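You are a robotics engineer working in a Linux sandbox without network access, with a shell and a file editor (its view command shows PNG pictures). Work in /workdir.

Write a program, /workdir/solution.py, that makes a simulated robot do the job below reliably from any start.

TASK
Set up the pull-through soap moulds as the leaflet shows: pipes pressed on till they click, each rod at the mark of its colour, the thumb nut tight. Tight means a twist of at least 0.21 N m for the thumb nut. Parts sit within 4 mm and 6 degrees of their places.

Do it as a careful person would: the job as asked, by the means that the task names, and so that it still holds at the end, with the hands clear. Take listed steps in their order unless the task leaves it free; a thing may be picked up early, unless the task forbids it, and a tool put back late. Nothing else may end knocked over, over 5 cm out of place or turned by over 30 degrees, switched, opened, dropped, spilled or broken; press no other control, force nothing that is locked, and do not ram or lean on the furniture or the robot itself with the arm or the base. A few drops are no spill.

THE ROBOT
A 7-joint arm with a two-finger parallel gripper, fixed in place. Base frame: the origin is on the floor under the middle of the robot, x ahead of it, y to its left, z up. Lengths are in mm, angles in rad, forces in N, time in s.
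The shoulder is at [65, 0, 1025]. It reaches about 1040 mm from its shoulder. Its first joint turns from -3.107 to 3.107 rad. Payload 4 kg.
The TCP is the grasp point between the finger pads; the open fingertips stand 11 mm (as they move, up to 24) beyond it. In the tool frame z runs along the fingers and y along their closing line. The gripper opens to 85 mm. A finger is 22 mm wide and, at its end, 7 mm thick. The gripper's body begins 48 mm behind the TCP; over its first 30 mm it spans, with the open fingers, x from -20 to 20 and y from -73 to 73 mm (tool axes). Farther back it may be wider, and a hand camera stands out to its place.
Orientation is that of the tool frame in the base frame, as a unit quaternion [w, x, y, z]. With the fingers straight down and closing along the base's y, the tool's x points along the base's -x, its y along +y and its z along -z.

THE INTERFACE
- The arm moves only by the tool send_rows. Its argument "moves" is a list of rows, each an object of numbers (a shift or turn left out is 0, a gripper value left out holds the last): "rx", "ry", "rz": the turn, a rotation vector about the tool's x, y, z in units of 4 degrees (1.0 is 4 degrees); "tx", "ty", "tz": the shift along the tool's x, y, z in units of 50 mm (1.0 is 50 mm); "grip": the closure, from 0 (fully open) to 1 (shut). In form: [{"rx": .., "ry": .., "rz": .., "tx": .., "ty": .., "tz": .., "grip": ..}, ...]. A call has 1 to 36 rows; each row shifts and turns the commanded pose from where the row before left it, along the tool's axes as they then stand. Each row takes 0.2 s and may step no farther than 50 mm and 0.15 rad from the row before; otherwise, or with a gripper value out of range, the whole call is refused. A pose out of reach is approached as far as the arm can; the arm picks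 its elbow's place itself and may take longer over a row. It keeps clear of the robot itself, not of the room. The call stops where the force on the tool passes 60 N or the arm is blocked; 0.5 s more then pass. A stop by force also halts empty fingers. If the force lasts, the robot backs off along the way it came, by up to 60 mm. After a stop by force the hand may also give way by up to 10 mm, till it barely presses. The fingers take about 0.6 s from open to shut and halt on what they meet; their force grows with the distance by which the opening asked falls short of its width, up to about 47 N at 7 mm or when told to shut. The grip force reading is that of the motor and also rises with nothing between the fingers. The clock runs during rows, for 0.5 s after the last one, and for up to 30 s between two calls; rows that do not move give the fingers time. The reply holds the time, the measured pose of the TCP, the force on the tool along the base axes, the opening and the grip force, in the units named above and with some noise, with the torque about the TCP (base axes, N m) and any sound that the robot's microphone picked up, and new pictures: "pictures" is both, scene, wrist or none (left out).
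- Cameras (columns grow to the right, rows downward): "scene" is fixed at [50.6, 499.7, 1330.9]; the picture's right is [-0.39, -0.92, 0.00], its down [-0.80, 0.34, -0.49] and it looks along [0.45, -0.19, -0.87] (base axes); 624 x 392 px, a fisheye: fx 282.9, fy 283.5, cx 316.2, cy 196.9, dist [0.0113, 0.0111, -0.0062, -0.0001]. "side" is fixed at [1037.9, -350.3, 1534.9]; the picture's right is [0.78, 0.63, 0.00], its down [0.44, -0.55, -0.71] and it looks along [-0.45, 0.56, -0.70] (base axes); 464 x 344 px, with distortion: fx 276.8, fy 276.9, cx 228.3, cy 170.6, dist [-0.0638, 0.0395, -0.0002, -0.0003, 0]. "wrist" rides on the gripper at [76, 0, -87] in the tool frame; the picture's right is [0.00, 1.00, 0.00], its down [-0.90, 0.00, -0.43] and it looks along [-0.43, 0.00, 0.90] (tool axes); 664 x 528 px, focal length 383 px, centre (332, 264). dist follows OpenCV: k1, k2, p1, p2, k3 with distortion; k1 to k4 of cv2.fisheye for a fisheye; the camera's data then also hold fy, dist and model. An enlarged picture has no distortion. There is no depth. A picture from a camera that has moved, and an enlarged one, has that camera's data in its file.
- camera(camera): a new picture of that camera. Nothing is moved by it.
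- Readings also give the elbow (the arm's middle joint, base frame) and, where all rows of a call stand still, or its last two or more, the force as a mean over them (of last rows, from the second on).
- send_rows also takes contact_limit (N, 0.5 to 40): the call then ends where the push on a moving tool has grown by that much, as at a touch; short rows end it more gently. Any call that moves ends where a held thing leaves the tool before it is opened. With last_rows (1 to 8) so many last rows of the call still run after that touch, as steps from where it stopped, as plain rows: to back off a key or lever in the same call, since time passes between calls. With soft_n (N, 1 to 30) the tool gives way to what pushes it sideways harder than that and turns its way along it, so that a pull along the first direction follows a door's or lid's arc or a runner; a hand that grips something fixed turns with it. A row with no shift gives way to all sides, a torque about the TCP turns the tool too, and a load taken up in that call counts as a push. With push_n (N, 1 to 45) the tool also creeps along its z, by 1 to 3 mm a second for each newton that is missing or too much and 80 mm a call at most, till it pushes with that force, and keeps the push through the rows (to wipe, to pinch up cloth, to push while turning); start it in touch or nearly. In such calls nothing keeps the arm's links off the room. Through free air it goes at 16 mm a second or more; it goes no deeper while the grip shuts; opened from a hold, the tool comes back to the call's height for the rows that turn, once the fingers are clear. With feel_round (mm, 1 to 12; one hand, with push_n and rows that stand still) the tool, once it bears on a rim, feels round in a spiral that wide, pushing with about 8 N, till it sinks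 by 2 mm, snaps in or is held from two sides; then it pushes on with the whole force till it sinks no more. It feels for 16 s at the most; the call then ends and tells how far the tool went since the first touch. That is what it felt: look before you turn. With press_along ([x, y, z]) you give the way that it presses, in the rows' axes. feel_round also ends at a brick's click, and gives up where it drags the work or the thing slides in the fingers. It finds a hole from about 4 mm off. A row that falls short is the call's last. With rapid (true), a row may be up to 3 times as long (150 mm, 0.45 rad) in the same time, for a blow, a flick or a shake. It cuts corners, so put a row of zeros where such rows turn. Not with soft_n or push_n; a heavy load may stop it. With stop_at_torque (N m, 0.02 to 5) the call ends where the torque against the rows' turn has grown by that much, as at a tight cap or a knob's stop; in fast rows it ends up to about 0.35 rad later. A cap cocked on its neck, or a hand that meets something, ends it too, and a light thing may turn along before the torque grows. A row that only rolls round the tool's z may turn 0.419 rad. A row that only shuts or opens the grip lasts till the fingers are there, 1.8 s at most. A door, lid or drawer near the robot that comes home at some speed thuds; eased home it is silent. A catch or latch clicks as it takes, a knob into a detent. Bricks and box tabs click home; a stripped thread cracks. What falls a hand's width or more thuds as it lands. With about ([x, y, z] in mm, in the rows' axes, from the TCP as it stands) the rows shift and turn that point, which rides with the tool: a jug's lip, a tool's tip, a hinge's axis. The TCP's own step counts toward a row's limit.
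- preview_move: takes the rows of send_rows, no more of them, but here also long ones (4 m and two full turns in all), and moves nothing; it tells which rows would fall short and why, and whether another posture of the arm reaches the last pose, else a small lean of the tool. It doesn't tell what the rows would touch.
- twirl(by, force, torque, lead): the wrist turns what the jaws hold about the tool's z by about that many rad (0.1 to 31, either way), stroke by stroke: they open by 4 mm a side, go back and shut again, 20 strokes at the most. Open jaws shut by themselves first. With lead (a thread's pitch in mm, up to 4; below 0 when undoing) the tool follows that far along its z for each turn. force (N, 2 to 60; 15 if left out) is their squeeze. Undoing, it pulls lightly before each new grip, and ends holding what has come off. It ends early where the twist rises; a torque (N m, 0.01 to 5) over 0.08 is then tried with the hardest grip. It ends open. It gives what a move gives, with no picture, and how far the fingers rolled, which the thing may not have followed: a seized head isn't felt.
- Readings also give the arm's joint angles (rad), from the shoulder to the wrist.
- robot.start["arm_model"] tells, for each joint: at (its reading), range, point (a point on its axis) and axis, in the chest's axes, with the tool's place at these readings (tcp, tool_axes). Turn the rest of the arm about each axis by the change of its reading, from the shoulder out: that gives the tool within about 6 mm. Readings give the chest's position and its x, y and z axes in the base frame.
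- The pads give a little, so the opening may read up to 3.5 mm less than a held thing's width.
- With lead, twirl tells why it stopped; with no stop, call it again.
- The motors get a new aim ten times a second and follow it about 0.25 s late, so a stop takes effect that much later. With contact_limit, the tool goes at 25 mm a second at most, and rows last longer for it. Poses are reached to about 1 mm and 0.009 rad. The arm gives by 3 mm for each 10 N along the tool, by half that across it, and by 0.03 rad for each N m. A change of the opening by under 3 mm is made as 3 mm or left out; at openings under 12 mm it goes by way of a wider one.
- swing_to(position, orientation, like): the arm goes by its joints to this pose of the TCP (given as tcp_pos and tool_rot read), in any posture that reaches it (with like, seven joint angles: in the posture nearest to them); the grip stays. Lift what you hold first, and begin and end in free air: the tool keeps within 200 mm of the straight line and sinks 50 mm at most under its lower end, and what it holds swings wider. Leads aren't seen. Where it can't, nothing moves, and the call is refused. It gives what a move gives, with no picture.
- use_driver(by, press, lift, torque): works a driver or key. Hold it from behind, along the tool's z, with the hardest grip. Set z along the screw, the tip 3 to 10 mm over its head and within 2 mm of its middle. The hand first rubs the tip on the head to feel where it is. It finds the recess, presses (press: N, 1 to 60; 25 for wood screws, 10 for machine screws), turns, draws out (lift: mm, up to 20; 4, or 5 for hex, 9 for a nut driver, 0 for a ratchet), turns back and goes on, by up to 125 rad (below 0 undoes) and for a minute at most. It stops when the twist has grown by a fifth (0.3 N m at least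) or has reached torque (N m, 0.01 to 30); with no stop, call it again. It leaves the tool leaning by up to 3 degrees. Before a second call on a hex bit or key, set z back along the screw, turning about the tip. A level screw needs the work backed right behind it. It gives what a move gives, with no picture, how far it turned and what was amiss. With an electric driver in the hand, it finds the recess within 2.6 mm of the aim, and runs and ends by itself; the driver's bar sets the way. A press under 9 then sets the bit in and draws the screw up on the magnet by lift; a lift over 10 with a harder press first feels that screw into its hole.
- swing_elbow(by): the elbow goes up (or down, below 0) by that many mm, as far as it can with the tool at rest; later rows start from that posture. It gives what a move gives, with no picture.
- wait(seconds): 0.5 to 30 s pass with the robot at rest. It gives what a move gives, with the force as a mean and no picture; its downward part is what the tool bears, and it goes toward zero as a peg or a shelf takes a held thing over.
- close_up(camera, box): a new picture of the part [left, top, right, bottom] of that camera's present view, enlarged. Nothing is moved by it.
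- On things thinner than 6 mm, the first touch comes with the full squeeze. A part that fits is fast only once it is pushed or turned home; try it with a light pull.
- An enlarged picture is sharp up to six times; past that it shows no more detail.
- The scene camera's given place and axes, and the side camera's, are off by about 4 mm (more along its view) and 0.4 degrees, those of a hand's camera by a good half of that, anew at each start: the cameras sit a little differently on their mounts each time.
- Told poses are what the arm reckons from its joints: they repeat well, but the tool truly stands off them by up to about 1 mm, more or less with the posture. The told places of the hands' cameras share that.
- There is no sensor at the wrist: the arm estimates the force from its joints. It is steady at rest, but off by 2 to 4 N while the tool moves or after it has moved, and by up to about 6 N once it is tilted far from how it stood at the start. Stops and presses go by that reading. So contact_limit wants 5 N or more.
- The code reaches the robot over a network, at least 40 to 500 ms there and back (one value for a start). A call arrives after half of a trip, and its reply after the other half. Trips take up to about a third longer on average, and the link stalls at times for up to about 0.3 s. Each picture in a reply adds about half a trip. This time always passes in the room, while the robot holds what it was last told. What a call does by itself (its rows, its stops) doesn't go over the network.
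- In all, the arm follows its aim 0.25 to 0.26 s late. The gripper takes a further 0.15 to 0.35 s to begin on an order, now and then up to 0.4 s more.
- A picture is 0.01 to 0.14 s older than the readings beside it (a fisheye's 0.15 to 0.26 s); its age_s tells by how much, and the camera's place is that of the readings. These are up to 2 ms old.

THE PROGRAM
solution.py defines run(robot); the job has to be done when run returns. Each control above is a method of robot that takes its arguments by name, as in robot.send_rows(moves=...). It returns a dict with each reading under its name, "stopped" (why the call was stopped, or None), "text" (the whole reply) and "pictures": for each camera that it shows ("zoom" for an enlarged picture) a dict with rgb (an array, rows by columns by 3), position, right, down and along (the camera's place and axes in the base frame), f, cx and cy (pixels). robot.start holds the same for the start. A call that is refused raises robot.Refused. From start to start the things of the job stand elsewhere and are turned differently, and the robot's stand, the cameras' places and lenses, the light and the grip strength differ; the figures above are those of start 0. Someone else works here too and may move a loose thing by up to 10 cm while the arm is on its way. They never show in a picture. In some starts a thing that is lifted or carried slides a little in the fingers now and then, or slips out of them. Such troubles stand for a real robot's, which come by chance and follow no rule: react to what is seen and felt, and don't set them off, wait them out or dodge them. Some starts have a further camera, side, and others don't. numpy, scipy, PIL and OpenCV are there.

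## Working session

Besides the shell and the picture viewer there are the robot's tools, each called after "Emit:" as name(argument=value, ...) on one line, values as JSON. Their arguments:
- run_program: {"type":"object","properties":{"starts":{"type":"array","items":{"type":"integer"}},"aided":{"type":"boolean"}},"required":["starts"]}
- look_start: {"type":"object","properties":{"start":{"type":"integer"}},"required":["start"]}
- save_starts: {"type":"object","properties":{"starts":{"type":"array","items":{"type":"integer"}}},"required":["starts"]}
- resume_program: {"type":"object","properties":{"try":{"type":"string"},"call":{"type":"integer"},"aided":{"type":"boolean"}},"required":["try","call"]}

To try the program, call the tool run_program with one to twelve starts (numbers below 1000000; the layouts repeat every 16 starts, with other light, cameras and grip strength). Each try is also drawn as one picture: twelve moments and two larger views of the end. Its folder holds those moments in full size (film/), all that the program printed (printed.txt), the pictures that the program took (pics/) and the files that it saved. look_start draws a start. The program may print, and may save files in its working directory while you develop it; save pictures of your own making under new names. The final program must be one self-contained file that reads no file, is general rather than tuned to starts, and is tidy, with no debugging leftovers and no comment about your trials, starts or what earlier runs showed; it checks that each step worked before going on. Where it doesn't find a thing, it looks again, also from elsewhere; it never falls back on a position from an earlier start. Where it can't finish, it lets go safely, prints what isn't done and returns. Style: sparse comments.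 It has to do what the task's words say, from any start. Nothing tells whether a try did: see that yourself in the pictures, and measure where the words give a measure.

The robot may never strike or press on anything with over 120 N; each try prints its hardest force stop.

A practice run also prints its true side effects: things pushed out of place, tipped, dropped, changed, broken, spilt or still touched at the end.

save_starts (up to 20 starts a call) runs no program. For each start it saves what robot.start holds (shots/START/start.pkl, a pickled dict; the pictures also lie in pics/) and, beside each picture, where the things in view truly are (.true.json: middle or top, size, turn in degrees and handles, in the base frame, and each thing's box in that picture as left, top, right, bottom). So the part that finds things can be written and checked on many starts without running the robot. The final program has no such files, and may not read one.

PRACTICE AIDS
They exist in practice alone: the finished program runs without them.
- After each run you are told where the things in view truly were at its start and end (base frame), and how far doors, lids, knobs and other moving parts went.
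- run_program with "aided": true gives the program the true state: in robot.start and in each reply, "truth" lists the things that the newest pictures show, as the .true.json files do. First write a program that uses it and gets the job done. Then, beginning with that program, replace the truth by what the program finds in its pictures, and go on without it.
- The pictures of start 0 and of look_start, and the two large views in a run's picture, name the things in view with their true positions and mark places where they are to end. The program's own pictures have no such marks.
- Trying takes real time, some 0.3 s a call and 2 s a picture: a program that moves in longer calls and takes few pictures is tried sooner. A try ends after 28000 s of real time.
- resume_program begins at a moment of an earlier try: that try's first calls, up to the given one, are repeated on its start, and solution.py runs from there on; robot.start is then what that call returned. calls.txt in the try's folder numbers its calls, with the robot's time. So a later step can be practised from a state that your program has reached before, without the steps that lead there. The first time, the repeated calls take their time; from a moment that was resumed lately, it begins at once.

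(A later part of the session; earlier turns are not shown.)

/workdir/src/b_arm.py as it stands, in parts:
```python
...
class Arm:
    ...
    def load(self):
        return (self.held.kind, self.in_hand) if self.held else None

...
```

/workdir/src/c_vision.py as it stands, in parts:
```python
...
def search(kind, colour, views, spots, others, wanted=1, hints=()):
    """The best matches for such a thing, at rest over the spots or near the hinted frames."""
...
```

Emit:
run_program(starts=[112,113,114,115,116,117,118,119,120,121])

```text
start 112: the program ran to its end; ended at 949 s after 460 calls; force stops 0; side effects: none; picture: runs/026_start112/film.png
truly, at the start (base frame, mm): column stand middle [515.0, 408.0, 832.0], turned -45.0 degrees; pipe bung middle [315.0, 345.0, 755.0], turned -38.0 degrees; pipe bung middle [386.0, 508.0, 755.0], turned 9.0 degrees; pipe bung middle [79.0, 642.0, 755.0], turned 13.0 degrees; pink pull rod middle [737.0, 154.0, 822.0], turned -50.0 degrees; green pull rod middle [693.0, 341.0, 814.0], turned 148.0 degrees; brown pull rod middle [860.0, -28.0, 755.0], turned -138.0 degrees; three-armed yoke middle [619.0, 74.0, 764.0], turned -50.0 degrees; clear pipe middle [212.0, 477.0, 776.0], turned 83.0 degrees; clear pipe middle [192.0, 580.0, 808.0], turned -45.0 degrees; clear pipe middle [292.0, 644.0, 776.0], turned -169.0 degrees; thumb nut middle [693.0, 19.0, 758.0], turned -50.0 degrees; pipe board middle [227.0, 545.0, 744.0], turned -45.0 degrees
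truly, at the end (base frame, mm): column stand middle [515.0, 408.0, 832.0], turned -45.0 degrees; pipe bung middle [530.0, 352.0, 773.0], turned -123.0 degrees; pipe bung middle [556.0, 449.0, 773.0], turned -75.0 degrees; pipe bung middle [459.0, 423.0, 773.0], turned -46.0 degrees; pink pull rod middle [556.0, 448.0, 862.0], turned -23.0 degrees; green pull rod middle [458.0, 423.0, 862.0], turned 171.0 degrees; brown pull rod middle [529.0, 352.0, 862.0], turned 8.0 degrees; three-armed yoke middle [529.0, 421.0, 902.0], turned -45.0 degrees; clear pipe middle [530.0, 352.0, 836.0], turned -28.0 degrees; clear pipe middle [556.0, 449.0, 836.0], turned -75.0 degrees; clear pipe middle [459.0, 423.0, 836.0], turned 176.0 degrees; thumb nut middle [515.0, 408.0, 918.0], turned -24.0 degrees; pull-through mould leaflet middle [722.0, 561.0, 873.0], turned -36.0 degrees
the pipe is not where it was
Done: pipes clicked on, rods at their marks, yoke on, thumb nut tight.

start 113: the program ran to its end; ended at 1130 s after 547 calls; force stops 0; side effects: none; picture: runs/026_start113/film.png
truly, at the start (base frame, mm): column stand middle [490.0, 79.0, 832.0], turned -98.0 degrees; pipe bung middle [442.0, 557.0, 755.0], turned -86.0 degrees; pipe bung middle [322.0, 195.0, 755.0], turned 173.0 degrees; pipe bung middle [398.0, 288.0, 763.0], turned 79.0 degrees; pink pull rod middle [481.0, -228.0, 822.0], turned 36.0 degrees; green pull rod middle [443.0, 0.0, 770.0], turned -31.0 degrees; brown pull rod middle [520.0, -296.0, 822.0], turned -89.0 degrees; three-armed yoke middle [355.0, -218.0, 764.0], turned -79.0 degrees; clear pipe middle [313.0, 494.0, 772.0], turned 159.0 degrees; clear pipe middle [396.0, 425.0, 808.0], turned -90.0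 degrees; clear pipe middle [597.0, 483.0, 768.0], turned -154.0 degrees; thumb nut middle [333.0, -362.0, 753.0], turned -80.0 degrees; pull rod board middle [398.0, -226.0, 749.0], turned -79.0 degrees; pull-through mould leaflet middle [759.0, 41.0, 873.0], turned -87.0 degrees; face cloth middle [690.0, -439.0, 747.0], its own corners [[679.0, -490.0, 748.0], [846.0, -577.0, 764.0], [604.0, -415.0, 748.0], [567.0, -280.0, 743.0]], 61% lying open
truly, at the end (base frame, mm): column stand middle [490.0, 79.0, 832.0], turned -98.0 degrees; pipe bung middle [455.0, 34.0, 773.0], turned 140.0 degrees; pipe bung middle [469.0, 132.0, 773.0], turned -160.0 degrees; pipe bung middle [547.0, 71.0, 773.0], turned -15.0 degrees; pink pull rod middle [547.0, 71.0, 862.0], turned 75.0 degrees; green pull rod middle [468.0, 132.0, 863.0], turned -45.0 degrees; brown pull rod middle [454.0, 34.0, 862.0], turned -44.0 degrees; three-armed yoke middle [509.0, 76.0, 902.0], turned -98.0 degrees; clear pipe middle [547.0, 71.0, 836.0], turned -22.0 degrees; clear pipe middle [469.0, 132.0, 836.0], turned -167.0 degrees; clear pipe middle [455.0, 34.0, 836.0], turned -173.0 degrees; thumb nut middle [474.0, -602.0, 750.0], turned -47.0 degrees
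the pipe is not where it was
the nut has slipped out of the fingers
there is no room to take the nut
there is no room to take the nut
there is no room to take the nut
there is no room to take the nut
there is no room to take the nut
there is no room to take the nut
there is no room to take the nut
there is no room to take the nut
there is no room to take the nut
there is no room to take the nut
there is no room to take the nut
there is no room to take the nut
there is no room to take the nut
there is no room to take the nut
there is no room to take the nut
there is no room to take the nut
Stopped: the nut could not be fitted. Not done: nut

start 114: the program ran to its end; ended at 993 s after 432 calls; force stops 0; side effects: none; picture: runs/026_start114/film.png
truly, at the start (base frame, mm): column stand middle [546.0, 70.0, 832.0], turned -90.0 degrees; pipe bung middle [542.0, 228.0, 755.0], turned 28.0 degrees; pipe bung middle [432.0, 547.0, 755.0], turned -146.0 degrees; pipe bung middle [337.0, 175.0, 755.0], turned 57.0 degrees; pink pull rod middle [700.0, -212.0, 755.0], turned -47.0 degrees; green pull rod middle [539.0, -82.0, 814.0], turned -83.0 degrees; brown pull rod middle [539.0, -319.0, 822.0], turned -92.0 degrees; three-armed yoke middle [401.0, -225.0, 764.0], turned -92.0 degrees; clear pipe middle [319.0, 409.0, 776.0], turned -40.0 degrees; clear pipe middle [446.0, 425.0, 808.0], turned -90.0 degrees; clear pipe middle [572.0, 331.0, 776.0], turned 132.0 degrees; thumb nut middle [490.0, -415.0, 750.0], turned 175.0 degrees; pipe board middle [446.0, 375.0, 744.0], turned -90.0 degrees
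truly, at the end (base frame, mm): column stand middle [546.0, 70.0, 832.0], turned -90.0 degrees; pipe bung middle [604.0, 70.0, 773.0], turned 28.0 degrees; pipe bung middle [517.0, 19.0, 773.0], turned 0.0 degrees; pipe bung middle [517.0, 120.0, 773.0], turned 100.0 degrees; pink pull rod middle [604.0, 69.0, 862.0], turned 125.0 degrees; green pull rod middle [517.0, 119.0, 862.0], turned -64.0 degrees; brown pull rod middle [517.0, 20.0, 862.0], turned -54.0 degrees; three-armed yoke middle [565.0, 70.0, 902.0], turned -90.0 degrees; clear pipe middle [517.0, 19.0, 836.0], turned 152.0 degrees; clear pipe middle [604.0, 70.0, 836.0], turned -131.0 degrees; clear pipe middle [517.0, 120.0, 836.0], turned 64.0 degrees; thumb nut middle [546.0, 70.0, 918.0], turned -155.0 degrees; pull-through mould leaflet middle [822.0, 104.0, 873.0], turned -83.0 degrees
Done: pipes clicked on, rods at their marks, yoke on, thumb nut tight.

start 115: the program ran to its end; ended at 930 s after 417 calls; force stops 0; side effects: none; picture: runs/026_start115/film.png
truly, at the start (base frame, mm): column stand middle [407.0, 455.0, 832.0], turned -68.0 degrees; pipe bung middle [201.0, 394.0, 755.0], turned -126.0 degrees; pipe bung middle [292.0, 650.0, 760.0], turned 20.0 degrees; pipe bung middle [198.0, 835.0, 755.0], turned -103.0 degrees; pink pull rod middle [687.0, 251.0, 822.0], turned 175.0 degrees; green pull rod middle [613.0, 301.0, 822.0], turned -124.0 degrees; brown pull rod middle [711.0, 159.0, 822.0], turned -74.0 degrees; three-armed yoke middle [561.0, 146.0, 764.0], turned -49.0 degrees; clear pipe middle [50.0, 486.0, 776.0], turned 50.0 degrees; clear pipe middle [97.0, 635.0, 808.0], turned -49.0 degrees; clear pipe middle [166.0, 696.0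, 808.0], turned -49.0 degrees; thumb nut middle [636.0, 92.0, 758.0], turned -49.0 degrees; pipe board middle [130.0, 597.0, 744.0], turned -49.0 degrees
truly, at the end (base frame, mm): column stand middle [407.0, 455.0, 832.0], turned -68.0 degrees; pipe bung middle [362.0, 491.0, 773.0], turned -99.0 degrees; pipe bung middle [460.0, 477.0, 773.0], turned -18.0 degrees; pipe bung middle [398.0, 398.0, 773.0], turned 101.0 degrees; pink pull rod middle [460.0, 476.0, 862.0], turned -161.0 degrees; green pull rod middle [362.0, 491.0, 862.0], turned -93.0 degrees; brown pull rod middle [397.0, 398.0, 862.0], turned -30.0 degrees; three-armed yoke middle [424.0, 461.0, 902.0], turned -68.0 degrees; clear pipe middle [398.0, 398.0, 836.0], turned 151.0 degrees; clear pipe middle [460.0, 477.0, 836.0], turned -94.0 degrees; clear pipe middle [362.0, 491.0, 836.0], turned -22.0 degrees; thumb nut middle [407.0, 455.0, 918.0], turned -26.0 degrees; pull-through mould leaflet middle [646.0, 629.0, 873.0], turned -49.0 degrees
the pipe is not where it was
Done: pipes clicked on, rods at their marks, yoke on, thumb nut tight.

start 116: the program ran to its end; ended at 808 s after 349 calls; force stops 0; side effects: none; picture: runs/026_start116/film.png
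truly, at the start (base frame, mm): column stand middle [496.0, -33.0, 832.0], turned -86.0 degrees; pipe bung middle [277.0, -27.0, 755.0], turned 24.0 degrees; pipe bung middle [350.0, 159.0, 755.0], turned -123.0 degrees; pipe bung middle [504.0, 138.0, 755.0], turned 66.0 degrees; pink pull rod middle [496.0, -354.0, 822.0], turned -85.0 degrees; green pull rod middle [485.0, -128.0, 769.0], turned 5.0 degrees; brown pull rod middle [515.0, -441.0, 822.0], turned -123.0 degrees; three-armed yoke middle [355.0, -351.0, 764.0], turned -85.0 degrees; clear pipe middle [282.0, 345.0, 776.0], turned 88.0 degrees; clear pipe middle [410.0, 338.0, 808.0], turned -97.0 degrees; clear pipe middle [511.0, 312.0, 776.0], turned 103.0 degrees; thumb nut middle [421.0, -508.0, 750.0], turned 116.0 degrees; pull rod board middle [397.0, -363.0, 749.0], turned -85.0 degrees; pull-through mould leaflet middle [754.0, -57.0, 873.0], turned -94.0 degrees; face cloth middle [690.0, -539.0, 747.0], its own corners [[679.0, -590.0, 748.0], [846.0, -677.0, 764.0], [604.0, -515.0, 748.0], [567.0, -380.0, 743.0]], 61% lying open
truly, at the end (base frame, mm): column stand middle [496.0, -33.0, 832.0], turned -86.0 degrees; pipe bung middle [472.0, -84.0, 774.0], turned -45.0 degrees; pipe bung middle [463.0, 16.0, 773.0], turned -68.0 degrees; pipe bung middle [554.0, -28.0, 773.0], turned 95.0 degrees; pink pull rod middle [496.0, -354.0, 822.0], turned -85.0 degrees; green pull rod middle [326.0, -144.0, 755.0], turned -33.0 degrees; brown pull rod middle [515.0, -441.0, 822.0], turned -123.0 degrees; three-armed yoke middle [355.0, -351.0, 764.0], turned -85.0 degrees; clear pipe middle [463.0, 16.0, 836.0], turned -105.0 degrees; clear pipe middle [554.0, -28.0, 836.0], turned -150.0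 degrees; clear pipe middle [939.0, 363.0, 768.0], turned 0.0 degrees; thumb nut middle [421.0, -508.0, 750.0], turned 116.0 degrees
the green rod sits askew in the hand
the green rod is not where it was
the pipe has slipped out of the fingers
Stopped: the pipe is nowhere in sight. Not done: pipe, rod, rod, rod, yoke, nut

start 117: the program ran to its end; ended at 1066 s after 491 calls; force stops 0; side effects: none; picture: runs/026_start117/film.png
truly, at the start (base frame, mm): column stand middle [435.0, 446.0, 832.0], turned -47.0 degrees; pipe bung middle [364.0, 278.0, 755.0], turned 76.0 degrees; pipe bung middle [72.0, 595.0, 763.0], turned -45.0 degrees; pipe bung middle [13.0, 519.0, 755.0], turned -70.0 degrees; pink pull rod middle [678.0, 187.0, 822.0], turned 116.0 degrees; green pull rod middle [540.0, 395.0, 770.0], turned 44.0 degrees; brown pull rod middle [834.0, 74.0, 755.0], turned -134.0 degrees; three-armed yoke middle [561.0, 135.0, 764.0], turned -49.0 degrees; clear pipe middle [193.0, 450.0, 768.0], turned -27.0 degrees; clear pipe middle [121.0, 651.0, 808.0], turned -45.0 degrees; clear pipe middle [186.0, 716.0, 808.0], turned -45.0 degrees; thumb nut middle [669.0, 72.0, 758.0], turned 153.0 degrees; pull rod board middle [602.0, 150.0, 749.0], turned -49.0 degrees
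truly, at the end (base frame, mm): column stand middle [435.0, 446.0, 832.0], turned -47.0 degrees; pipe bung middle [448.0, 389.0, 773.0], turned 14.0 degrees; pipe bung middle [477.0, 485.0, 773.0], turned -149.0 degrees; pipe bung middle [380.0, 464.0, 773.0], turned -47.0 degrees; pink pull rod middle [478.0, 484.0, 862.0], turned 139.0 degrees; green pull rod middle [381.0, 465.0, 862.0], turned -70.0 degrees; brown pull rod middle [448.0, 389.0, 862.0], turned -129.0 degrees; three-armed yoke middle [449.0, 459.0, 902.0], turned -48.0 degrees; clear pipe middle [448.0, 389.0, 836.0], turned -45.0 degrees; clear pipe middle [477.0, 485.0, 836.0], turned -83.0 degrees; clear pipe middle [380.0, 464.0, 836.0], turned -90.0 degrees; thumb nut middle [435.0, 446.0, 918.0], turned 178.0 degrees; pull-through mould leaflet middle [651.0, 645.0, 873.0], turned -28.0 degrees
the pipe has slipped out of the fingers
Done: pipes clicked on, rods at their marks, yoke on, thumb nut tight.

start 118: the program ran to its end; ended at 1120 s after 524 calls; force stops 0; side effects: none; picture: runs/026_start118/film.png
truly, at the start (base frame, mm): column stand middle [393.0, 472.0, 832.0], turned 133.0 degrees; pipe bung middle [-50.0, 751.0, 755.0], turned 54.0 degrees; pipe bung middle [322.0, 305.0, 755.0], turned -40.0 degrees; pipe bung middle [353.0, 668.0, 755.0], turned 142.0 degrees; pink pull rod middle [638.0, 293.0, 822.0], turned -180.0 degrees; green pull rod middle [510.0, 367.0, 814.0], turned 135.0 degrees; brown pull rod middle [703.0, 253.0, 822.0], turned -124.0 degrees; three-armed yoke middle [513.0, 202.0, 764.0], turned -45.0 degrees; clear pipe middle [60.0, 569.0, 776.0], turned 99.0 degrees; clear pipe middle [86.0, 687.0, 808.0],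 turned -45.0 degrees; clear pipe middle [163.0, 842.0, 768.0], turned -125.0 degrees; thumb nut middle [658.0, 145.0, 750.0], turned -154.0 degrees; pipe board middle [121.0, 651.0, 744.0], turned -45.0 degrees
truly, at the end (base frame, mm): column stand middle [393.0, 472.0, 832.0], turned 133.0 degrees; pipe bung middle [351.0, 433.0, 773.0], turned 135.0 degrees; pipe bung middle [449.0, 456.0, 773.0], turned -44.0 degrees; pipe bung middle [380.0, 528.0, 773.0], turned 133.0 degrees; pink pull rod middle [352.0, 433.0, 862.0], turned -151.0 degrees; green pull rod middle [448.0, 455.0, 862.0], turned 134.0 degrees; brown pull rod middle [379.0, 527.0, 862.0], turned -86.0 degrees; three-armed yoke middle [389.0, 490.0, 902.0], turned 13.0 degrees; clear pipe middle [351.0, 433.0, 836.0], turned -64.0 degrees; clear pipe middle [380.0, 528.0, 836.0], turned -62.0 degrees; clear pipe middle [449.0, 456.0, 836.0], turned 87.0 degrees; thumb nut middle [393.0, 472.0, 918.0], turned -129.0 degrees; pull-through mould leaflet middle [553.0, 696.0, 873.0], turned -42.0 degrees
the fingers missed the bung
the bung is not where it was
the pipe lies otherwise than it seemed
the pipe is not where it was
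the nut has slipped out of the fingers
Done: pipes clicked on, rods at their marks, yoke on, thumb nut tight.

start 119: the program ran to its end; ended at 1054 s after 439 calls; force stops 0; side effects: none; picture: runs/026_start119/film.png
truly, at the start (base frame, mm): column stand middle [548.0, 0.0, 832.0], turned -149.0 degrees; pipe bung middle [350.0, 122.0, 755.0], turned -21.0 degrees; pipe bung middle [568.0, 471.0, 755.0], turned -108.0 degrees; pipe bung middle [430.0, 472.0, 755.0], turned -33.0 degrees; pink pull rod middle [574.0, -352.0, 822.0], turned 27.0 degrees; green pull rod middle [575.0, -235.0, 822.0], turned -82.0 degrees; brown pull rod middle [587.0, -539.0, 755.0], turned -137.0 degrees; three-armed yoke middle [443.0, -314.0, 764.0], turned -82.0 degrees; clear pipe middle [452.0, 214.0, 776.0], turned -156.0 degrees; clear pipe middle [496.0, 325.0, 808.0], turned -90.0 degrees; clear pipe middle [627.0, 371.0, 776.0], turned -105.0 degrees; thumb nut middle [383.0, -444.0, 758.0], turned -3.0 degrees; pipe board middle [496.0, 275.0, 744.0], turned -90.0 degrees
truly, at the end (base frame, mm): column stand middle [548.0, 0.0, 832.0], turned -149.0 degrees; pipe bung middle [491.0, -1.0, 773.0], turned 178.0 degrees; pipe bung middle [576.0, 50.0, 773.0], turned -130.0 degrees; pipe bung middle [578.0, -50.0, 773.0], turned -96.0 degrees; pink pull rod middle [578.0, -50.0, 862.0], turned 47.0 degrees; green pull rod middle [576.0, 51.0, 862.0], turned -51.0 degrees; brown pull rod middle [492.0, -2.0, 862.0], turned -130.0 degrees; three-armed yoke middle [558.0, 16.0, 902.0], turned -29.0 degrees; clear pipe middle [578.0, -50.0, 836.0], turned 114.0 degrees; clear pipe middle [576.0, 50.0, 836.0], turned -103.0 degrees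; clear pipe middle [491.0, -1.0, 836.0], turned 85.0 degrees; thumb nut middle [548.0, 0.0, 918.0], turned 19.0 degrees; pull-through mould leaflet middle [863.0, -20.0, 873.0], turned -105.0 degrees
the brown rod is not where it was
Done: pipes clicked on, rods at their marks, yoke on, thumb nut tight.

start 120: the program ran to its end; ended at 1016 s after 436 calls; force stops 0; side effects: none; picture: runs/026_start120/film.png
truly, at the start (base frame, mm): column stand middle [530.0, -106.0, 832.0], turned -7.0 degrees; pipe bung middle [441.0, 157.0, 763.0], turned 36.0 degrees; pipe bung middle [529.0, 385.0, 755.0], turned -50.0 degrees; pipe bung middle [310.0, -11.0, 755.0], turned -146.0 degrees; pink pull rod middle [579.0, -394.0, 822.0], turned -114.0 degrees; green pull rod middle [549.0, -305.0, 822.0], turned -91.0 degrees; brown pull rod middle [538.0, -471.0, 822.0], turned -79.0 degrees; three-armed yoke middle [407.0, -363.0, 764.0], turned -91.0 degrees; clear pipe middle [374.0, 357.0, 774.0], turned 28.0 degrees; clear pipe middle [437.0, 287.0, 808.0], turned -94.0 degrees; clear pipe middle [559.0, 172.0, 776.0], turned 37.0 degrees; thumb nut middle [398.0, -508.0, 753.0], turned -173.0 degrees; pipe board middle [434.0, 237.0, 744.0], turned -94.0 degrees
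truly, at the end (base frame, mm): column stand middle [530.0, -106.0, 832.0], turned -7.0 degrees; pipe bung middle [477.0, -129.0, 773.0], turned -94.0 degrees; pipe bung middle [536.0, -48.0, 773.0], turned -61.0 degrees; pipe bung middle [576.0, -140.0, 773.0], turned -133.0 degrees; pink pull rod middle [536.0, -48.0, 862.0], turned -75.0 degrees; green pull rod middle [476.0, -128.0, 862.0], turned -75.0 degrees; brown pull rod middle [577.0, -140.0, 862.0], turned -62.0 degrees; three-armed yoke middle [545.0, -117.0, 902.0], turned -127.0 degrees; clear pipe middle [576.0, -140.0, 836.0], turned 61.0 degrees; clear pipe middle [536.0, -48.0, 836.0], turned -102.0 degrees; clear pipe middle [477.0, -129.0, 836.0], turned 57.0 degrees; thumb nut middle [530.0, -106.0, 918.0], turned -56.0 degrees; pull-through mould leaflet middle [764.0, -124.0, 873.0], turned -91.0 degrees
Done: pipes clicked on, rods at their marks, yoke on, thumb nut tight.

start 121: the program ran to its end; ended at 1211 s after 619 calls; force stops 0; side effects: none; picture: runs/026_start121/film.png
truly, at the start (base frame, mm): column stand middle [525.0, 17.0, 832.0], turned 111.0 degrees; pipe bung middle [320.0, 78.0, 755.0], turned 142.0 degrees; pipe bung middle [314.0, -37.0, 755.0], turned 147.0 degrees; pipe bung middle [598.0, 450.0, 755.0], turned 29.0 degrees; pink pull rod middle [677.0, -331.0, 814.0], turned -80.0 degrees; green pull rod middle [545.0, -106.0, 770.0], turned -7.0 degrees; brown pull rod middle [543.0, -538.0, 755.0], turned 143.0 degrees; three-armed yoke middle [396.0, -310.0, 764.0], turned -90.0 degrees; clear pipe middle [277.0, 357.0, 768.0], turned 80.0 degrees; clear pipe middle [408.0, 326.0, 776.0], turned -154.0 degrees; clear pipe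 middle [545.0, 234.0, 776.0], turned 178.0 degrees; thumb nut middle [417.0, -400.0, 758.0], turned -90.0 degrees; pull rod board middle [437.0, -325.0, 749.0], turned -90.0 degrees; pull-through mould leaflet middle [815.0, -57.0, 873.0], turned -83.0 degrees
truly, at the end (base frame, mm): column stand middle [525.0, 17.0, 832.0], turned 111.0 degrees; pipe bung middle [471.0, -3.0, 773.0], turned 8.0 degrees; pipe bung middle [569.0, -18.0, 773.0], turned 153.0 degrees; pipe bung middle [534.0, 74.0, 773.0], turned 21.0 degrees; pink pull rod middle [470.0, -3.0, 862.0], turned -53.0 degrees; green pull rod middle [569.0, -18.0, 862.0], turned -84.0 degrees; brown pull rod middle [533.0, 74.0, 862.0], turned -73.0 degrees; three-armed yoke middle [540.0, 6.0, 902.0], turned -129.0 degrees; clear pipe middle [569.0, -18.0, 836.0], turned -92.0 degrees; clear pipe middle [471.0, -3.0, 836.0], turned -155.0 degrees; clear pipe middle [534.0, 74.0, 836.0], turned -135.0 degrees; thumb nut middle [525.0, 17.0, 918.0], turned -69.0 degrees; pull-through mould leaflet middle [815.0, -57.0, 873.0], turned -83.0 degrees; pipe board middle [446.0, 275.0, 744.0], turned -90.0 degrees
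the bung lies otherwise than it seemed
the bung has slipped out of the fingers
the pipe has slipped out of the fingers
Done: pipes clicked on, rods at their marks, yoke on, thumb nut tight.
```

```bash
cd /workdir; ls runs/026_start113 runs/026_start113/pics | head -20; tail -5 runs/026_start113/calls.txt | cut -c1-200
```

```text
runs/026_start113:
calls.txt
film
film.png
pics
printed.txt
solution.py

runs/026_start113/pics:
000_scene.json
000_scene.png
000_side.json
000_side.png
000_wrist.json
000_wrist.png
001_wrist.json
001_wrist.png
005_wrist.json
005_wrist.png
007_wrist.json
538 1117.1 s camera
539 1125.5 s swing_to
540 1125.6 s camera
541 1128.9 s send_rows
542 1129.7 s send_rows
```

View /workdir/runs/026_start113/film.png

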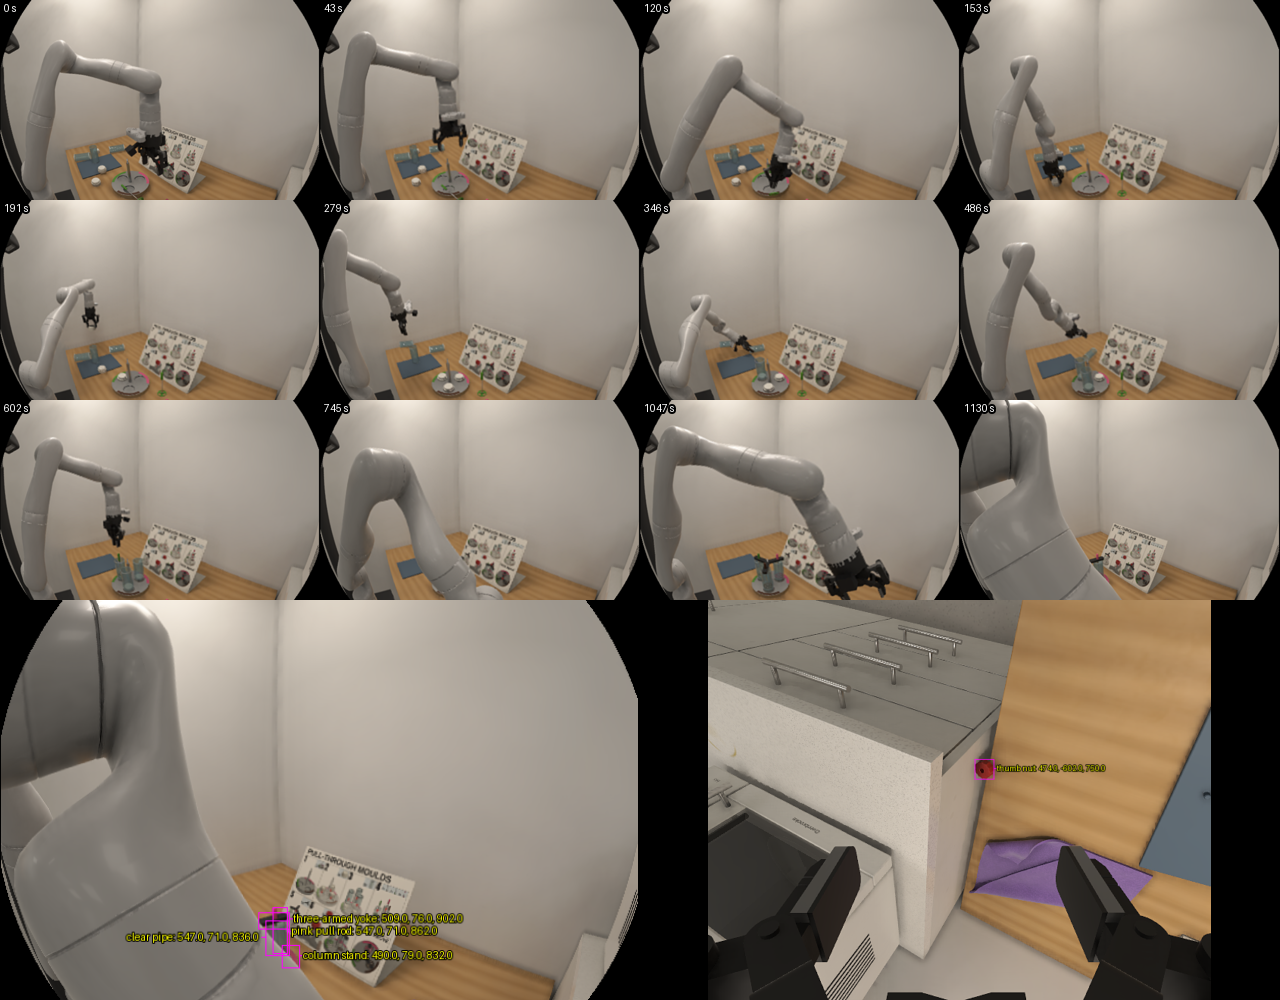

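View /workdir/runs/026_start116/film.png

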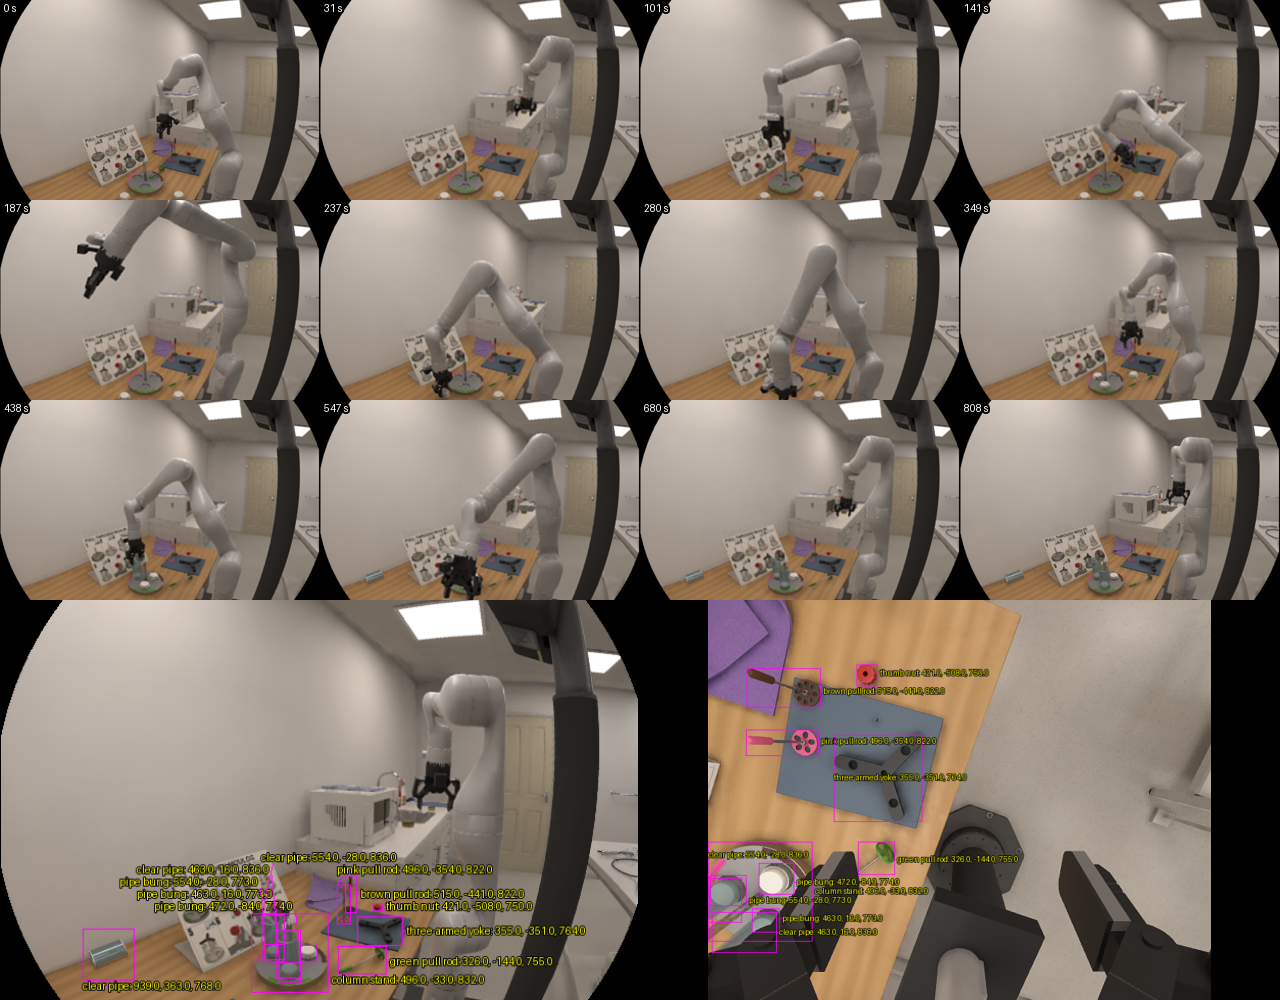

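```bash
cd /workdir; cat > u13.py <<'E'
import glob,re,numpy as np
for d in sorted(glob.glob('runs/02[2-5]_*')):
    L=open(d+'/log.txt').read().split('\n')
    for i,l in enumerate(L):
        if 'left the tool' in l:
            tcp=np.array(re.search(r'tcp \[(.*?)\]',l).group(1).split(),float)
            name=next(re.search(r'PRINT the (.*) has slipped',x).group(1) for x in L[i:] if 'has slipped' in x)
            pk=next(x for x in L[:i][::-1] if 'PICK' in x)
            p0=np.array(re.search(r'\[(.*?)\]',pk).group(1).split(),float)
            pitch=re.search(r'pitch (\S+)',pk).group(1)
            pl=next((x for x in L[i:] if ' place [<'+name in x),None)
            p=np.array(re.search(r'<.*?\[(.*?)\]',pl).group(1).split(),float) if pl else None
            print(d[5:],name,'pitch',pitch,'from',p0.round(),'tcp',tcp.round(),'->',None if p is None else p.round(), re.search(r'\] t(\S+)',pl).group(1) if pl else '', 'd %.0f'%np.linalg.norm((p-tcp)[:2]) if pl else '')
E
python3 u13.py; grep -n "" runs/026_start116/calls.txt | sed -n 225,250p | cut -c1-150
```

```text
022_start20 pipe pitch 55.00 from [282. 345. 777.] tcp [341. 493. 896.] -> [424. 452. 768.] 89.7 d 92
022_start20 pipe pitch 0.00 from [336. 496. 802.] tcp [337. 498. 978.] -> [264. 505. 767.] 89.9 d 73
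022_start21 pipe pitch 0.00 from [264. 344. 802.] tcp [265. 344. 910.] -> [316. 265. 768.] 89.8 d 94
022_start21 yoke pitch 0.00 from [547. 122. 766.] tcp [565. 137. 816.] -> [546. 122. 764.] 0.4 d 24
022_start22 bung pitch 12.00 from [351. 667. 758.] tcp [352. 665. 804.] -> [356. 666. 755.] 1.2 d 4
022_start22 pipe pitch 8.00 from [ 86. 688. 812.] tcp [225. 609. 925.] -> [182. 638. 809.] 0.1 d 51
022_start23 pipe pitch 0.00 from [704. 129. 800.] tcp [ 689.  123. 1006.] -> [741.  -9. 767.] 89.5 d 142
022_start23 brown rod pitch 97.00 from [ 588. -538.  756.] tcp [ 500. -546.  819.] -> [ 502. -535.  753.] 96.7 d 12
023_start28 pipe pitch 45.00 from [ 27. 557. 768.] tcp [ 145.  661. 1014.] -> [ 65. 724. 767.] 90.2 d 102
024_start35 bung pitch 24.00 from [199. 836. 757.] tcp [194. 806. 901.] -> [208. 827. 755.] 1.1 d 25
024_start35 pipe pitch 0.00 from [ 98. 635. 810.] tcp [ 97. 637. 893.] -> [ 98. 636. 808.] 0.1 d 1
024_start36 bung pitch 0.00 from [350. 159. 756.] tcp [549. -18. 976.] -> [ 558. -316.  769.] 88.4 d 298
024_start37 pipe pitch 45.00 from [263. 347. 769.] tcp [224. 342. 818.] -> [263. 338. 768.] 89.9 d 39
225:225 493.0 s camera
226:226 499.2 s swing_to
227:227 499.6 s camera
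228:228 505.9 s swing_to
229:229 506.4 s camera
230:230 508.3 s swing_to
231:231 508.7 s camera
232:232 511.1 s swing_to
233:233 511.6 s camera
234:234 515.2 s swing_to
235:235 515.6 s camera
236:236 517.9 s swing_to
237:237 518.3 s camera
238:238 520.7 s swing_to
239:239 521.1 s camera
240:240 524.0 s swing_to
241:241 524.4 s camera
242:242 541.1 s send_rows
243:243 547.3 s swing_to
244:244 547.7 s camera
245:245 549.9 s send_rows
246:246 550.3 s camera
247:247 552.3 s send_rows
248:248 553.4 s send_rows
249:249 556.7 s send_rows
250:250 558.7 s send_rowsTraceback (most recent call last):
  File "/workdir/u13.py", line 7, in <module>
    name=next(re.search(r'PRINT the (.*) has slipped',x).group(1) for x in L[i:] if 'has slipped' in x)
StopIteration
```

```bash
cd /workdir; sed -i "s/name=next(re.search(r'PRINT the (.\*) has slipped',x).group(1) for x in L\[i:\] if 'has slipped' in x)/name=next((re.search(r'PRINT the (.*) has slipped',x).group(1) for x in L[i:i+8] if 'has slipped' in x),'??')/" u13.py; python3 u13.py | tail -n +14; sed -n 190,226p runs/026_start116/calls.txt | tr '\n' ';'; python3 - <<'E'
import json,glob
for f in sorted(glob.glob('/workdir/runs/026_start116/pics/*_wrist.json')+glob.glob('/workdir/runs/026_start116/pics/*_zoom.json')):
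    n=int(f.split('/')[-1][:3])
    if 185<n<232: d=json.load(open(f)); print(f.split('/')[-1], [round(x) for x in d['position']], [round(x,2) for x in d['along']])
E
```

```text
024_start37 ?? pitch 45.00 from [263. 347. 769.] tcp [225. 339. 851.] -> None  
024_start46 pipe pitch 0.00 from [392. 384. 802.] tcp [392. 385. 972.] -> [631. 162. 800.] 0.1 d 327
025_start41 pipe pitch 45.00 from [547. 234. 776.] tcp [624. 393. 939.] -> [651. 391. 768.] 89.9 d 27
025_start42 yoke pitch 0.00 from [539.  70. 764.] tcp [554.  86. 815.] -> [538.  70. 763.] 0.4 d 22
025_start46 pipe pitch 45.00 from [498. 265. 778.] tcp [626. 218. 903.] -> [504. 236. 775.] 90.1 d 123
190 425.4 s send_rows;191 426.9 s send_rows;192 430.0 s send_rows;193 431.1 s send_rows;194 434.2 s send_rows;195 435.3 s send_rows;196 438.4 s send_rows;197 439.5 s send_rows;198 442.6 s send_rows;199 443.8 s send_rows;200 446.9 s send_rows;201 448.0 s send_rows;202 450.4 s send_rows;203 452.8 s send_rows;204 453.1 s camera;205 455.3 s send_rows;206 456.5 s send_rows;207 460.7 s swing_to;208 461.1 s camera;209 463.5 s send_rows;210 463.9 s camera;211 465.9 s send_rows;212 466.9 s send_rows;213 470.3 s send_rows;214 472.2 s send_rows;215 474.3 s send_rows;216 474.8 s close_up;217 476.6 s send_rows;218 479.0 s swing_to;219 480.8 s send_rows;220 482.7 s send_rows;221 484.1 s send_rows;222 488.1 s swing_to;223 488.5 s camera;224 492.6 s swing_to;225 493.0 s camera;226 499.2 s swing_to;186_wrist.json [469, -183, 955] [-0.12, 0.39, -0.91]
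188_wrist.json [492, -157, 909] [-0.12, 0.39, -0.91]
189_zoom.json [492, -157, 909] [-0.12, 0.39, -0.91]
191_zoom.json [494, -156, 893] [-0.13, 0.4, -0.91]
196_wrist.json [493, -155, 959] [-0.12, 0.4, -0.91]
201_wrist.json [468, 386, 1044] [-0.34, -0.28, -0.9]
203_wrist.json [468, 386, 1029] [-0.34, -0.28, -0.9]
209_zoom.json [463, 390, 980] [-0.31, -0.3, -0.9]
212_wrist.json [645, -65, 1037] [-0.42, 0.03, -0.91]
215_wrist.json [629, -34, 1015] [-0.43, 0.03, -0.9]
216_zoom.json [629, -34, 1015] [-0.43, 0.03, -0.9]
218_zoom.json [627, -34, 1000] [-0.43, 0.03, -0.9]
```

```bash
cd /workdir; cat runs/026_start116/pics/203_wrist.json; echo; python3 - <<'E'
import json,glob
for f in sorted(glob.glob('/workdir/runs/026_start116/pics/*_wrist.json')+glob.glob('/workdir/runs/026_start116/pics/*_zoom.json')):
    n=int(f.split('/')[-1][:3])
    if 218<n<300: d=json.load(open(f)); print(f.split('/')[-1], [round(x) for x in d['position']], [round(x,2) for x in d['along']], end=' | ')
E
echo; sed -n 250,290p runs/026_start116/calls.txt | tr '\n' ';'; grep -m3 -A8 -i "swing" runs/025_start46/replies.txt | head -30
```

```text
{"position": [468.2, 385.8, 1028.8], "right": [0.641, -0.7676, -0.0029], "down": [-0.69, -0.5778, 0.436], "along": [-0.3363, -0.2775, -0.8999], "f": 382.9, "cx": 332.0, "cy": 264.0, "age_s": 0.023}
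235_wrist.json [625, -36, 1028] [-0.46, 0.04, -0.89] | 239_wrist.json [521, 99, 1010] [-0.04, 0.94, -0.33] | 242_wrist.json [520, 99, 848] [-0.04, 0.94, -0.33] | 248_zoom.json [514, 155, 819] [-0.04, 0.94, -0.33] | 257_wrist.json [606, 377, 1200] [-0.19, -0.13, -0.97] | 259_wrist.json [277, 376, 1132] [0.56, -0.13, -0.82] | 261_wrist.json [487, 69, 1132] [0.08, 0.57, -0.82] | 263_wrist.json [526, 168, 1232] [0.01, 0.0, -1.0] | 265_wrist.json [439, 318, 1232] [0.01, 0.0, -1.0] | 267_wrist.json [308, 428, 1232] [0.0, 0.01, -1.0] | 270_wrist.json [555, -2, 1232] [0.01, 0.0, -1.0] | 272_wrist.json [525, -171, 1231] [0.01, -0.0, -1.0] | 274_wrist.json [439, -320, 1231] [0.01, -0.0, -1.0] | 276_wrist.json [307, -430, 1231] [0.0, -0.01, -1.0] | 280_wrist.json [314, 272, 1083] [-0.17, 0.16, -0.97] | 282_wrist.json [313, 272, 961] [-0.17, 0.16, -0.97] | 288_zoom.json [307, 317, 927] [-0.17, 0.16, -0.97] | 291_wrist.json [429, 411, 885] [-0.76, 0.63, -0.18] | 293_zoom.json [429, 410, 860] [-0.76, 0.63, -0.18] | 296_zoom.json [431, 410, 841] [-0.76, 0.63, -0.14] | 
250 558.7 s send_rows;251 560.8 s send_rows;252 561.2 s close_up;253 562.8 s send_rows;254 573.7 s swing_to;255 574.1 s camera;256 575.6 s send_rows;257 576.0 s close_up;258 578.4 s send_rows;259 578.8 s close_up;260 580.7 s send_rows;261 583.8 s send_rows;262 585.7 s send_rows;263 588.0 s send_rows;264 588.5 s camera;265 590.4 s send_rows;266 592.1 s send_rows;267 596.0 s swing_to;268 596.4 s camera;269 597.8 s send_rows;270 598.2 s camera;271 600.1 s send_rows;272 601.1 s send_rows;273 604.5 s send_rows;274 606.4 s send_rows;275 608.6 s send_rows;276 609.0 s close_up;277 610.5 s send_rows;278 614.1 s swing_to;279 614.5 s camera;280 616.5 s send_rows;281 616.8 s camera;282 617.6 s close_up;283 619.8 s send_rows;284 620.3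 s close_up;285 622.3 s send_rows;286 625.6 s send_rows;287 627.2 s send_rows;288 630.2 s send_rows;289 631.3 s send_rows;290 634.4 s send_rows;
```

```bash
cd /workdir; head -c 1500 runs/025_start46/replies.txt; python3 - <<'E'
import re,numpy as np
d='/workdir/runs/025_start46/'
R=[r for r in open(d+'replies.txt').read().split('\n\n') if 'tcp_pos' in r]
calls={round(float(l.split()[1]),1):l.split()[3] for l in open(d+'calls.txt') if l[0].isdigit()}
T=sorted(calls)
def f(r,k): return np.array(eval(re.search(k+r': (.*)',r).group(1)))
out=[]
for a,b in zip(R,R[1:]):
    t=float(f(b,r'\bt'))
    k=int(np.argmin(abs(np.array(T)-t)))
    if calls[T[k]]=='swing_to' and calls[T[k-1]] in('swing_to',):
        out.append((np.abs(f(b,'joint angles')-f(a,'joint angles')).max().round(2), np.linalg.norm(f(b,'tcp_pos')-f(a,'tcp_pos')).round(), round(T[k]-T[k-1],1)))
    elif calls[T[k]]=='swing_to':
        out.append((np.abs(f(b,'joint angles')-f(a,'joint angles')).max().round(2), np.linalg.norm(f(b,'tcp_pos')-f(a,'tcp_pos')).round(), -round(T[k]-T[k-1],1)))
print([tuple(map(float,o)) for o in sorted(out)[::2]])
E
```

```text
t: 0.0
tcp_pos: [321.3, -317.8, 1027.7]
tool_rot: [0.001, 0.0, 1.0, 0.0]
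wrist_force: [0.0, 0.0, 0.0]
wrist_torque: [0.0, 0.0, 0.0]
grip_width: 85.1
grasp_force: 0.0
joint angles: [-0.881, 0.267, 0.007, 1.606, -0.003, 1.269, -2.251]
elbow: [126.2, -89.1, 1431.0]
chest position: [0.0, 0.1, 1024.8]
chest axes: [[1.0, 0.0, 0.0], [0.0, 1.0, 0.0], [0.0, 0.0, 1.0]]

t: 2.2
tcp_pos: [320.7, -317.7, 1130.4]
tool_rot: [0.001, -0.001, 1.0, -0.001]
wrist_force: [2.1, -1.2, 0.7]
wrist_torque: [0.19, 0.03, -0.07]
grip_width: 85.1
grasp_force: 0.1
joint angles: [-0.862, 0.23, 0.033, 1.325, -0.009, 1.587, -2.246]
elbow: [118.0, -76.0, 1434.1]
joints allow a turn about the tool's z of: [0.873, -6.109]
chest position: [0.0, 0.1, 1024.8]
chest axes: [[1.0, 0.0, 0.0], [0.0, 1.0, 0.0], [0.0, 0.0, 1.0]]

t: 9.6
tcp_pos: [497.7, 160.1, 1118.4]
tool_rot: [-0.041, 0.96, 0.17, 0.221]
wrist_force: [1.2, -1.0, 0.0]
wrist_torque: [0.08, 0.13, 0.02]
grip_width: 85.1
grasp_force: 0.0
joint angles: [0.211, 0.052, -0.14, 1.674, 0.005, 0.963, -0.003]
elbow: [81.8, -1.1, 1444.9]
chest position: [0.0, 0.1, 1024.8]
chest axes: [[1.0, 0.0, 0.0], [0.0, 1.0, 0.0], [0.0, 0.0, 1.0]]

t: 12.0
tcp_pos: [415.9, 300.7, 1118.6]
tool_rot: [-0.075, 0.915, 0.335, 0.212]
wrist_force: [-0.8, 0.2, -0.5]
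wrist_torque: [0.05, -0.4, 0.13]
grip_width: 85.1
grasp_force: 0.1
joint angles: [0.586, 0.051, -0.12, 1.674, 0.014, 0.963, -0.009]
elbow: [80.0, 6.9, 1445.0]
chest position: [0.0, 0.1, 1024.8]
chest axes: [[1.0, 0.0, 0.0], [0.[(0.18, 161.0, -2.1), (0.29, 151.0, -1.9), (0.34, 151.0, -1.9), (0.36, 161.0, -2.0), (0.39, 151.0, -1.9), (0.45, 162.0, -2.2), (0.56, 213.0, -2.4), (0.58, 160.0, -2.5), (0.63, 80.0, -2.9), (0.71, 159.0, -3.1), (0.8, 354.0, -2.9), (0.86, 212.0, -3.2), (0.87, 461.0, -3.2), (0.9, 247.0, -3.4), (0.9, 674.0, -4.0), (0.98, 109.0, -3.9), (1.0, 436.0, -3.6), (1.02, 403.0, -3.5), (1.04, 263.0, -3.5), (1.06, 41.0, -3.8), (1.1, 64.0, -4.1), (1.2, 101.0, -4.8), (1.23, 416.0, -4.0), (1.24, 388.0, -4.0), (1.33, 353.0, -4.7), (1.42, 73.0, 5.1), (1.49, 240.0, -5.1), (1.65, 484.0, -5.2), (1.72, 283.0, -17.0), (1.92, 155.0, -6.5), (2.18, 65.0, -7.1), (2.57, 120.0, -9.2)]
```

```bash
cd /workdir; python3 - <<'E'
import glob,cv2,numpy as np,json
fs=sorted(glob.glob('runs/026_start113/pics/*_wrist.png'))[-3:]
print(fs)
for f in fs: print(json.load(open(f[:-3]+'json')))
cv2.imwrite('v/a.png',np.hstack([cv2.imread(f) for f in fs]))
E
```

```text
['runs/026_start113/pics/590_wrist.png', 'runs/026_start113/pics/592_wrist.png', 'runs/026_start113/pics/594_wrist.png']
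{'position': [180.6, -480.0, 1075.6], 'right': [-0.0973, 0.8882, -0.4492], 'down': [0.7387, 0.3668, 0.5654], 'along': [0.6669, -0.2768, -0.6918], 'f': 382.9, 'cx': 332.0, 'cy': 264.0, 'age_s': 0.013}
{'position': [531.5, -356.8, 1131.5], 'right': [0.3366, -0.8027, 0.4925], 'down': [-0.9327, -0.2122, 0.2918], 'along': [-0.1297, -0.5575, -0.82], 'f': 382.9, 'cx': 332.0, 'cy': 264.0, 'age_s': 0.016}
{'position': [181.1, -480.0, 1075.7], 'right': [-0.1001, 0.8867, -0.4515], 'down': [0.7411, 0.3693, 0.5607], 'along': [0.6639, -0.2785, -0.6941], 'f': 382.9, 'cx': 332.0, 'cy': 264.0, 'age_s': 0.017}
```

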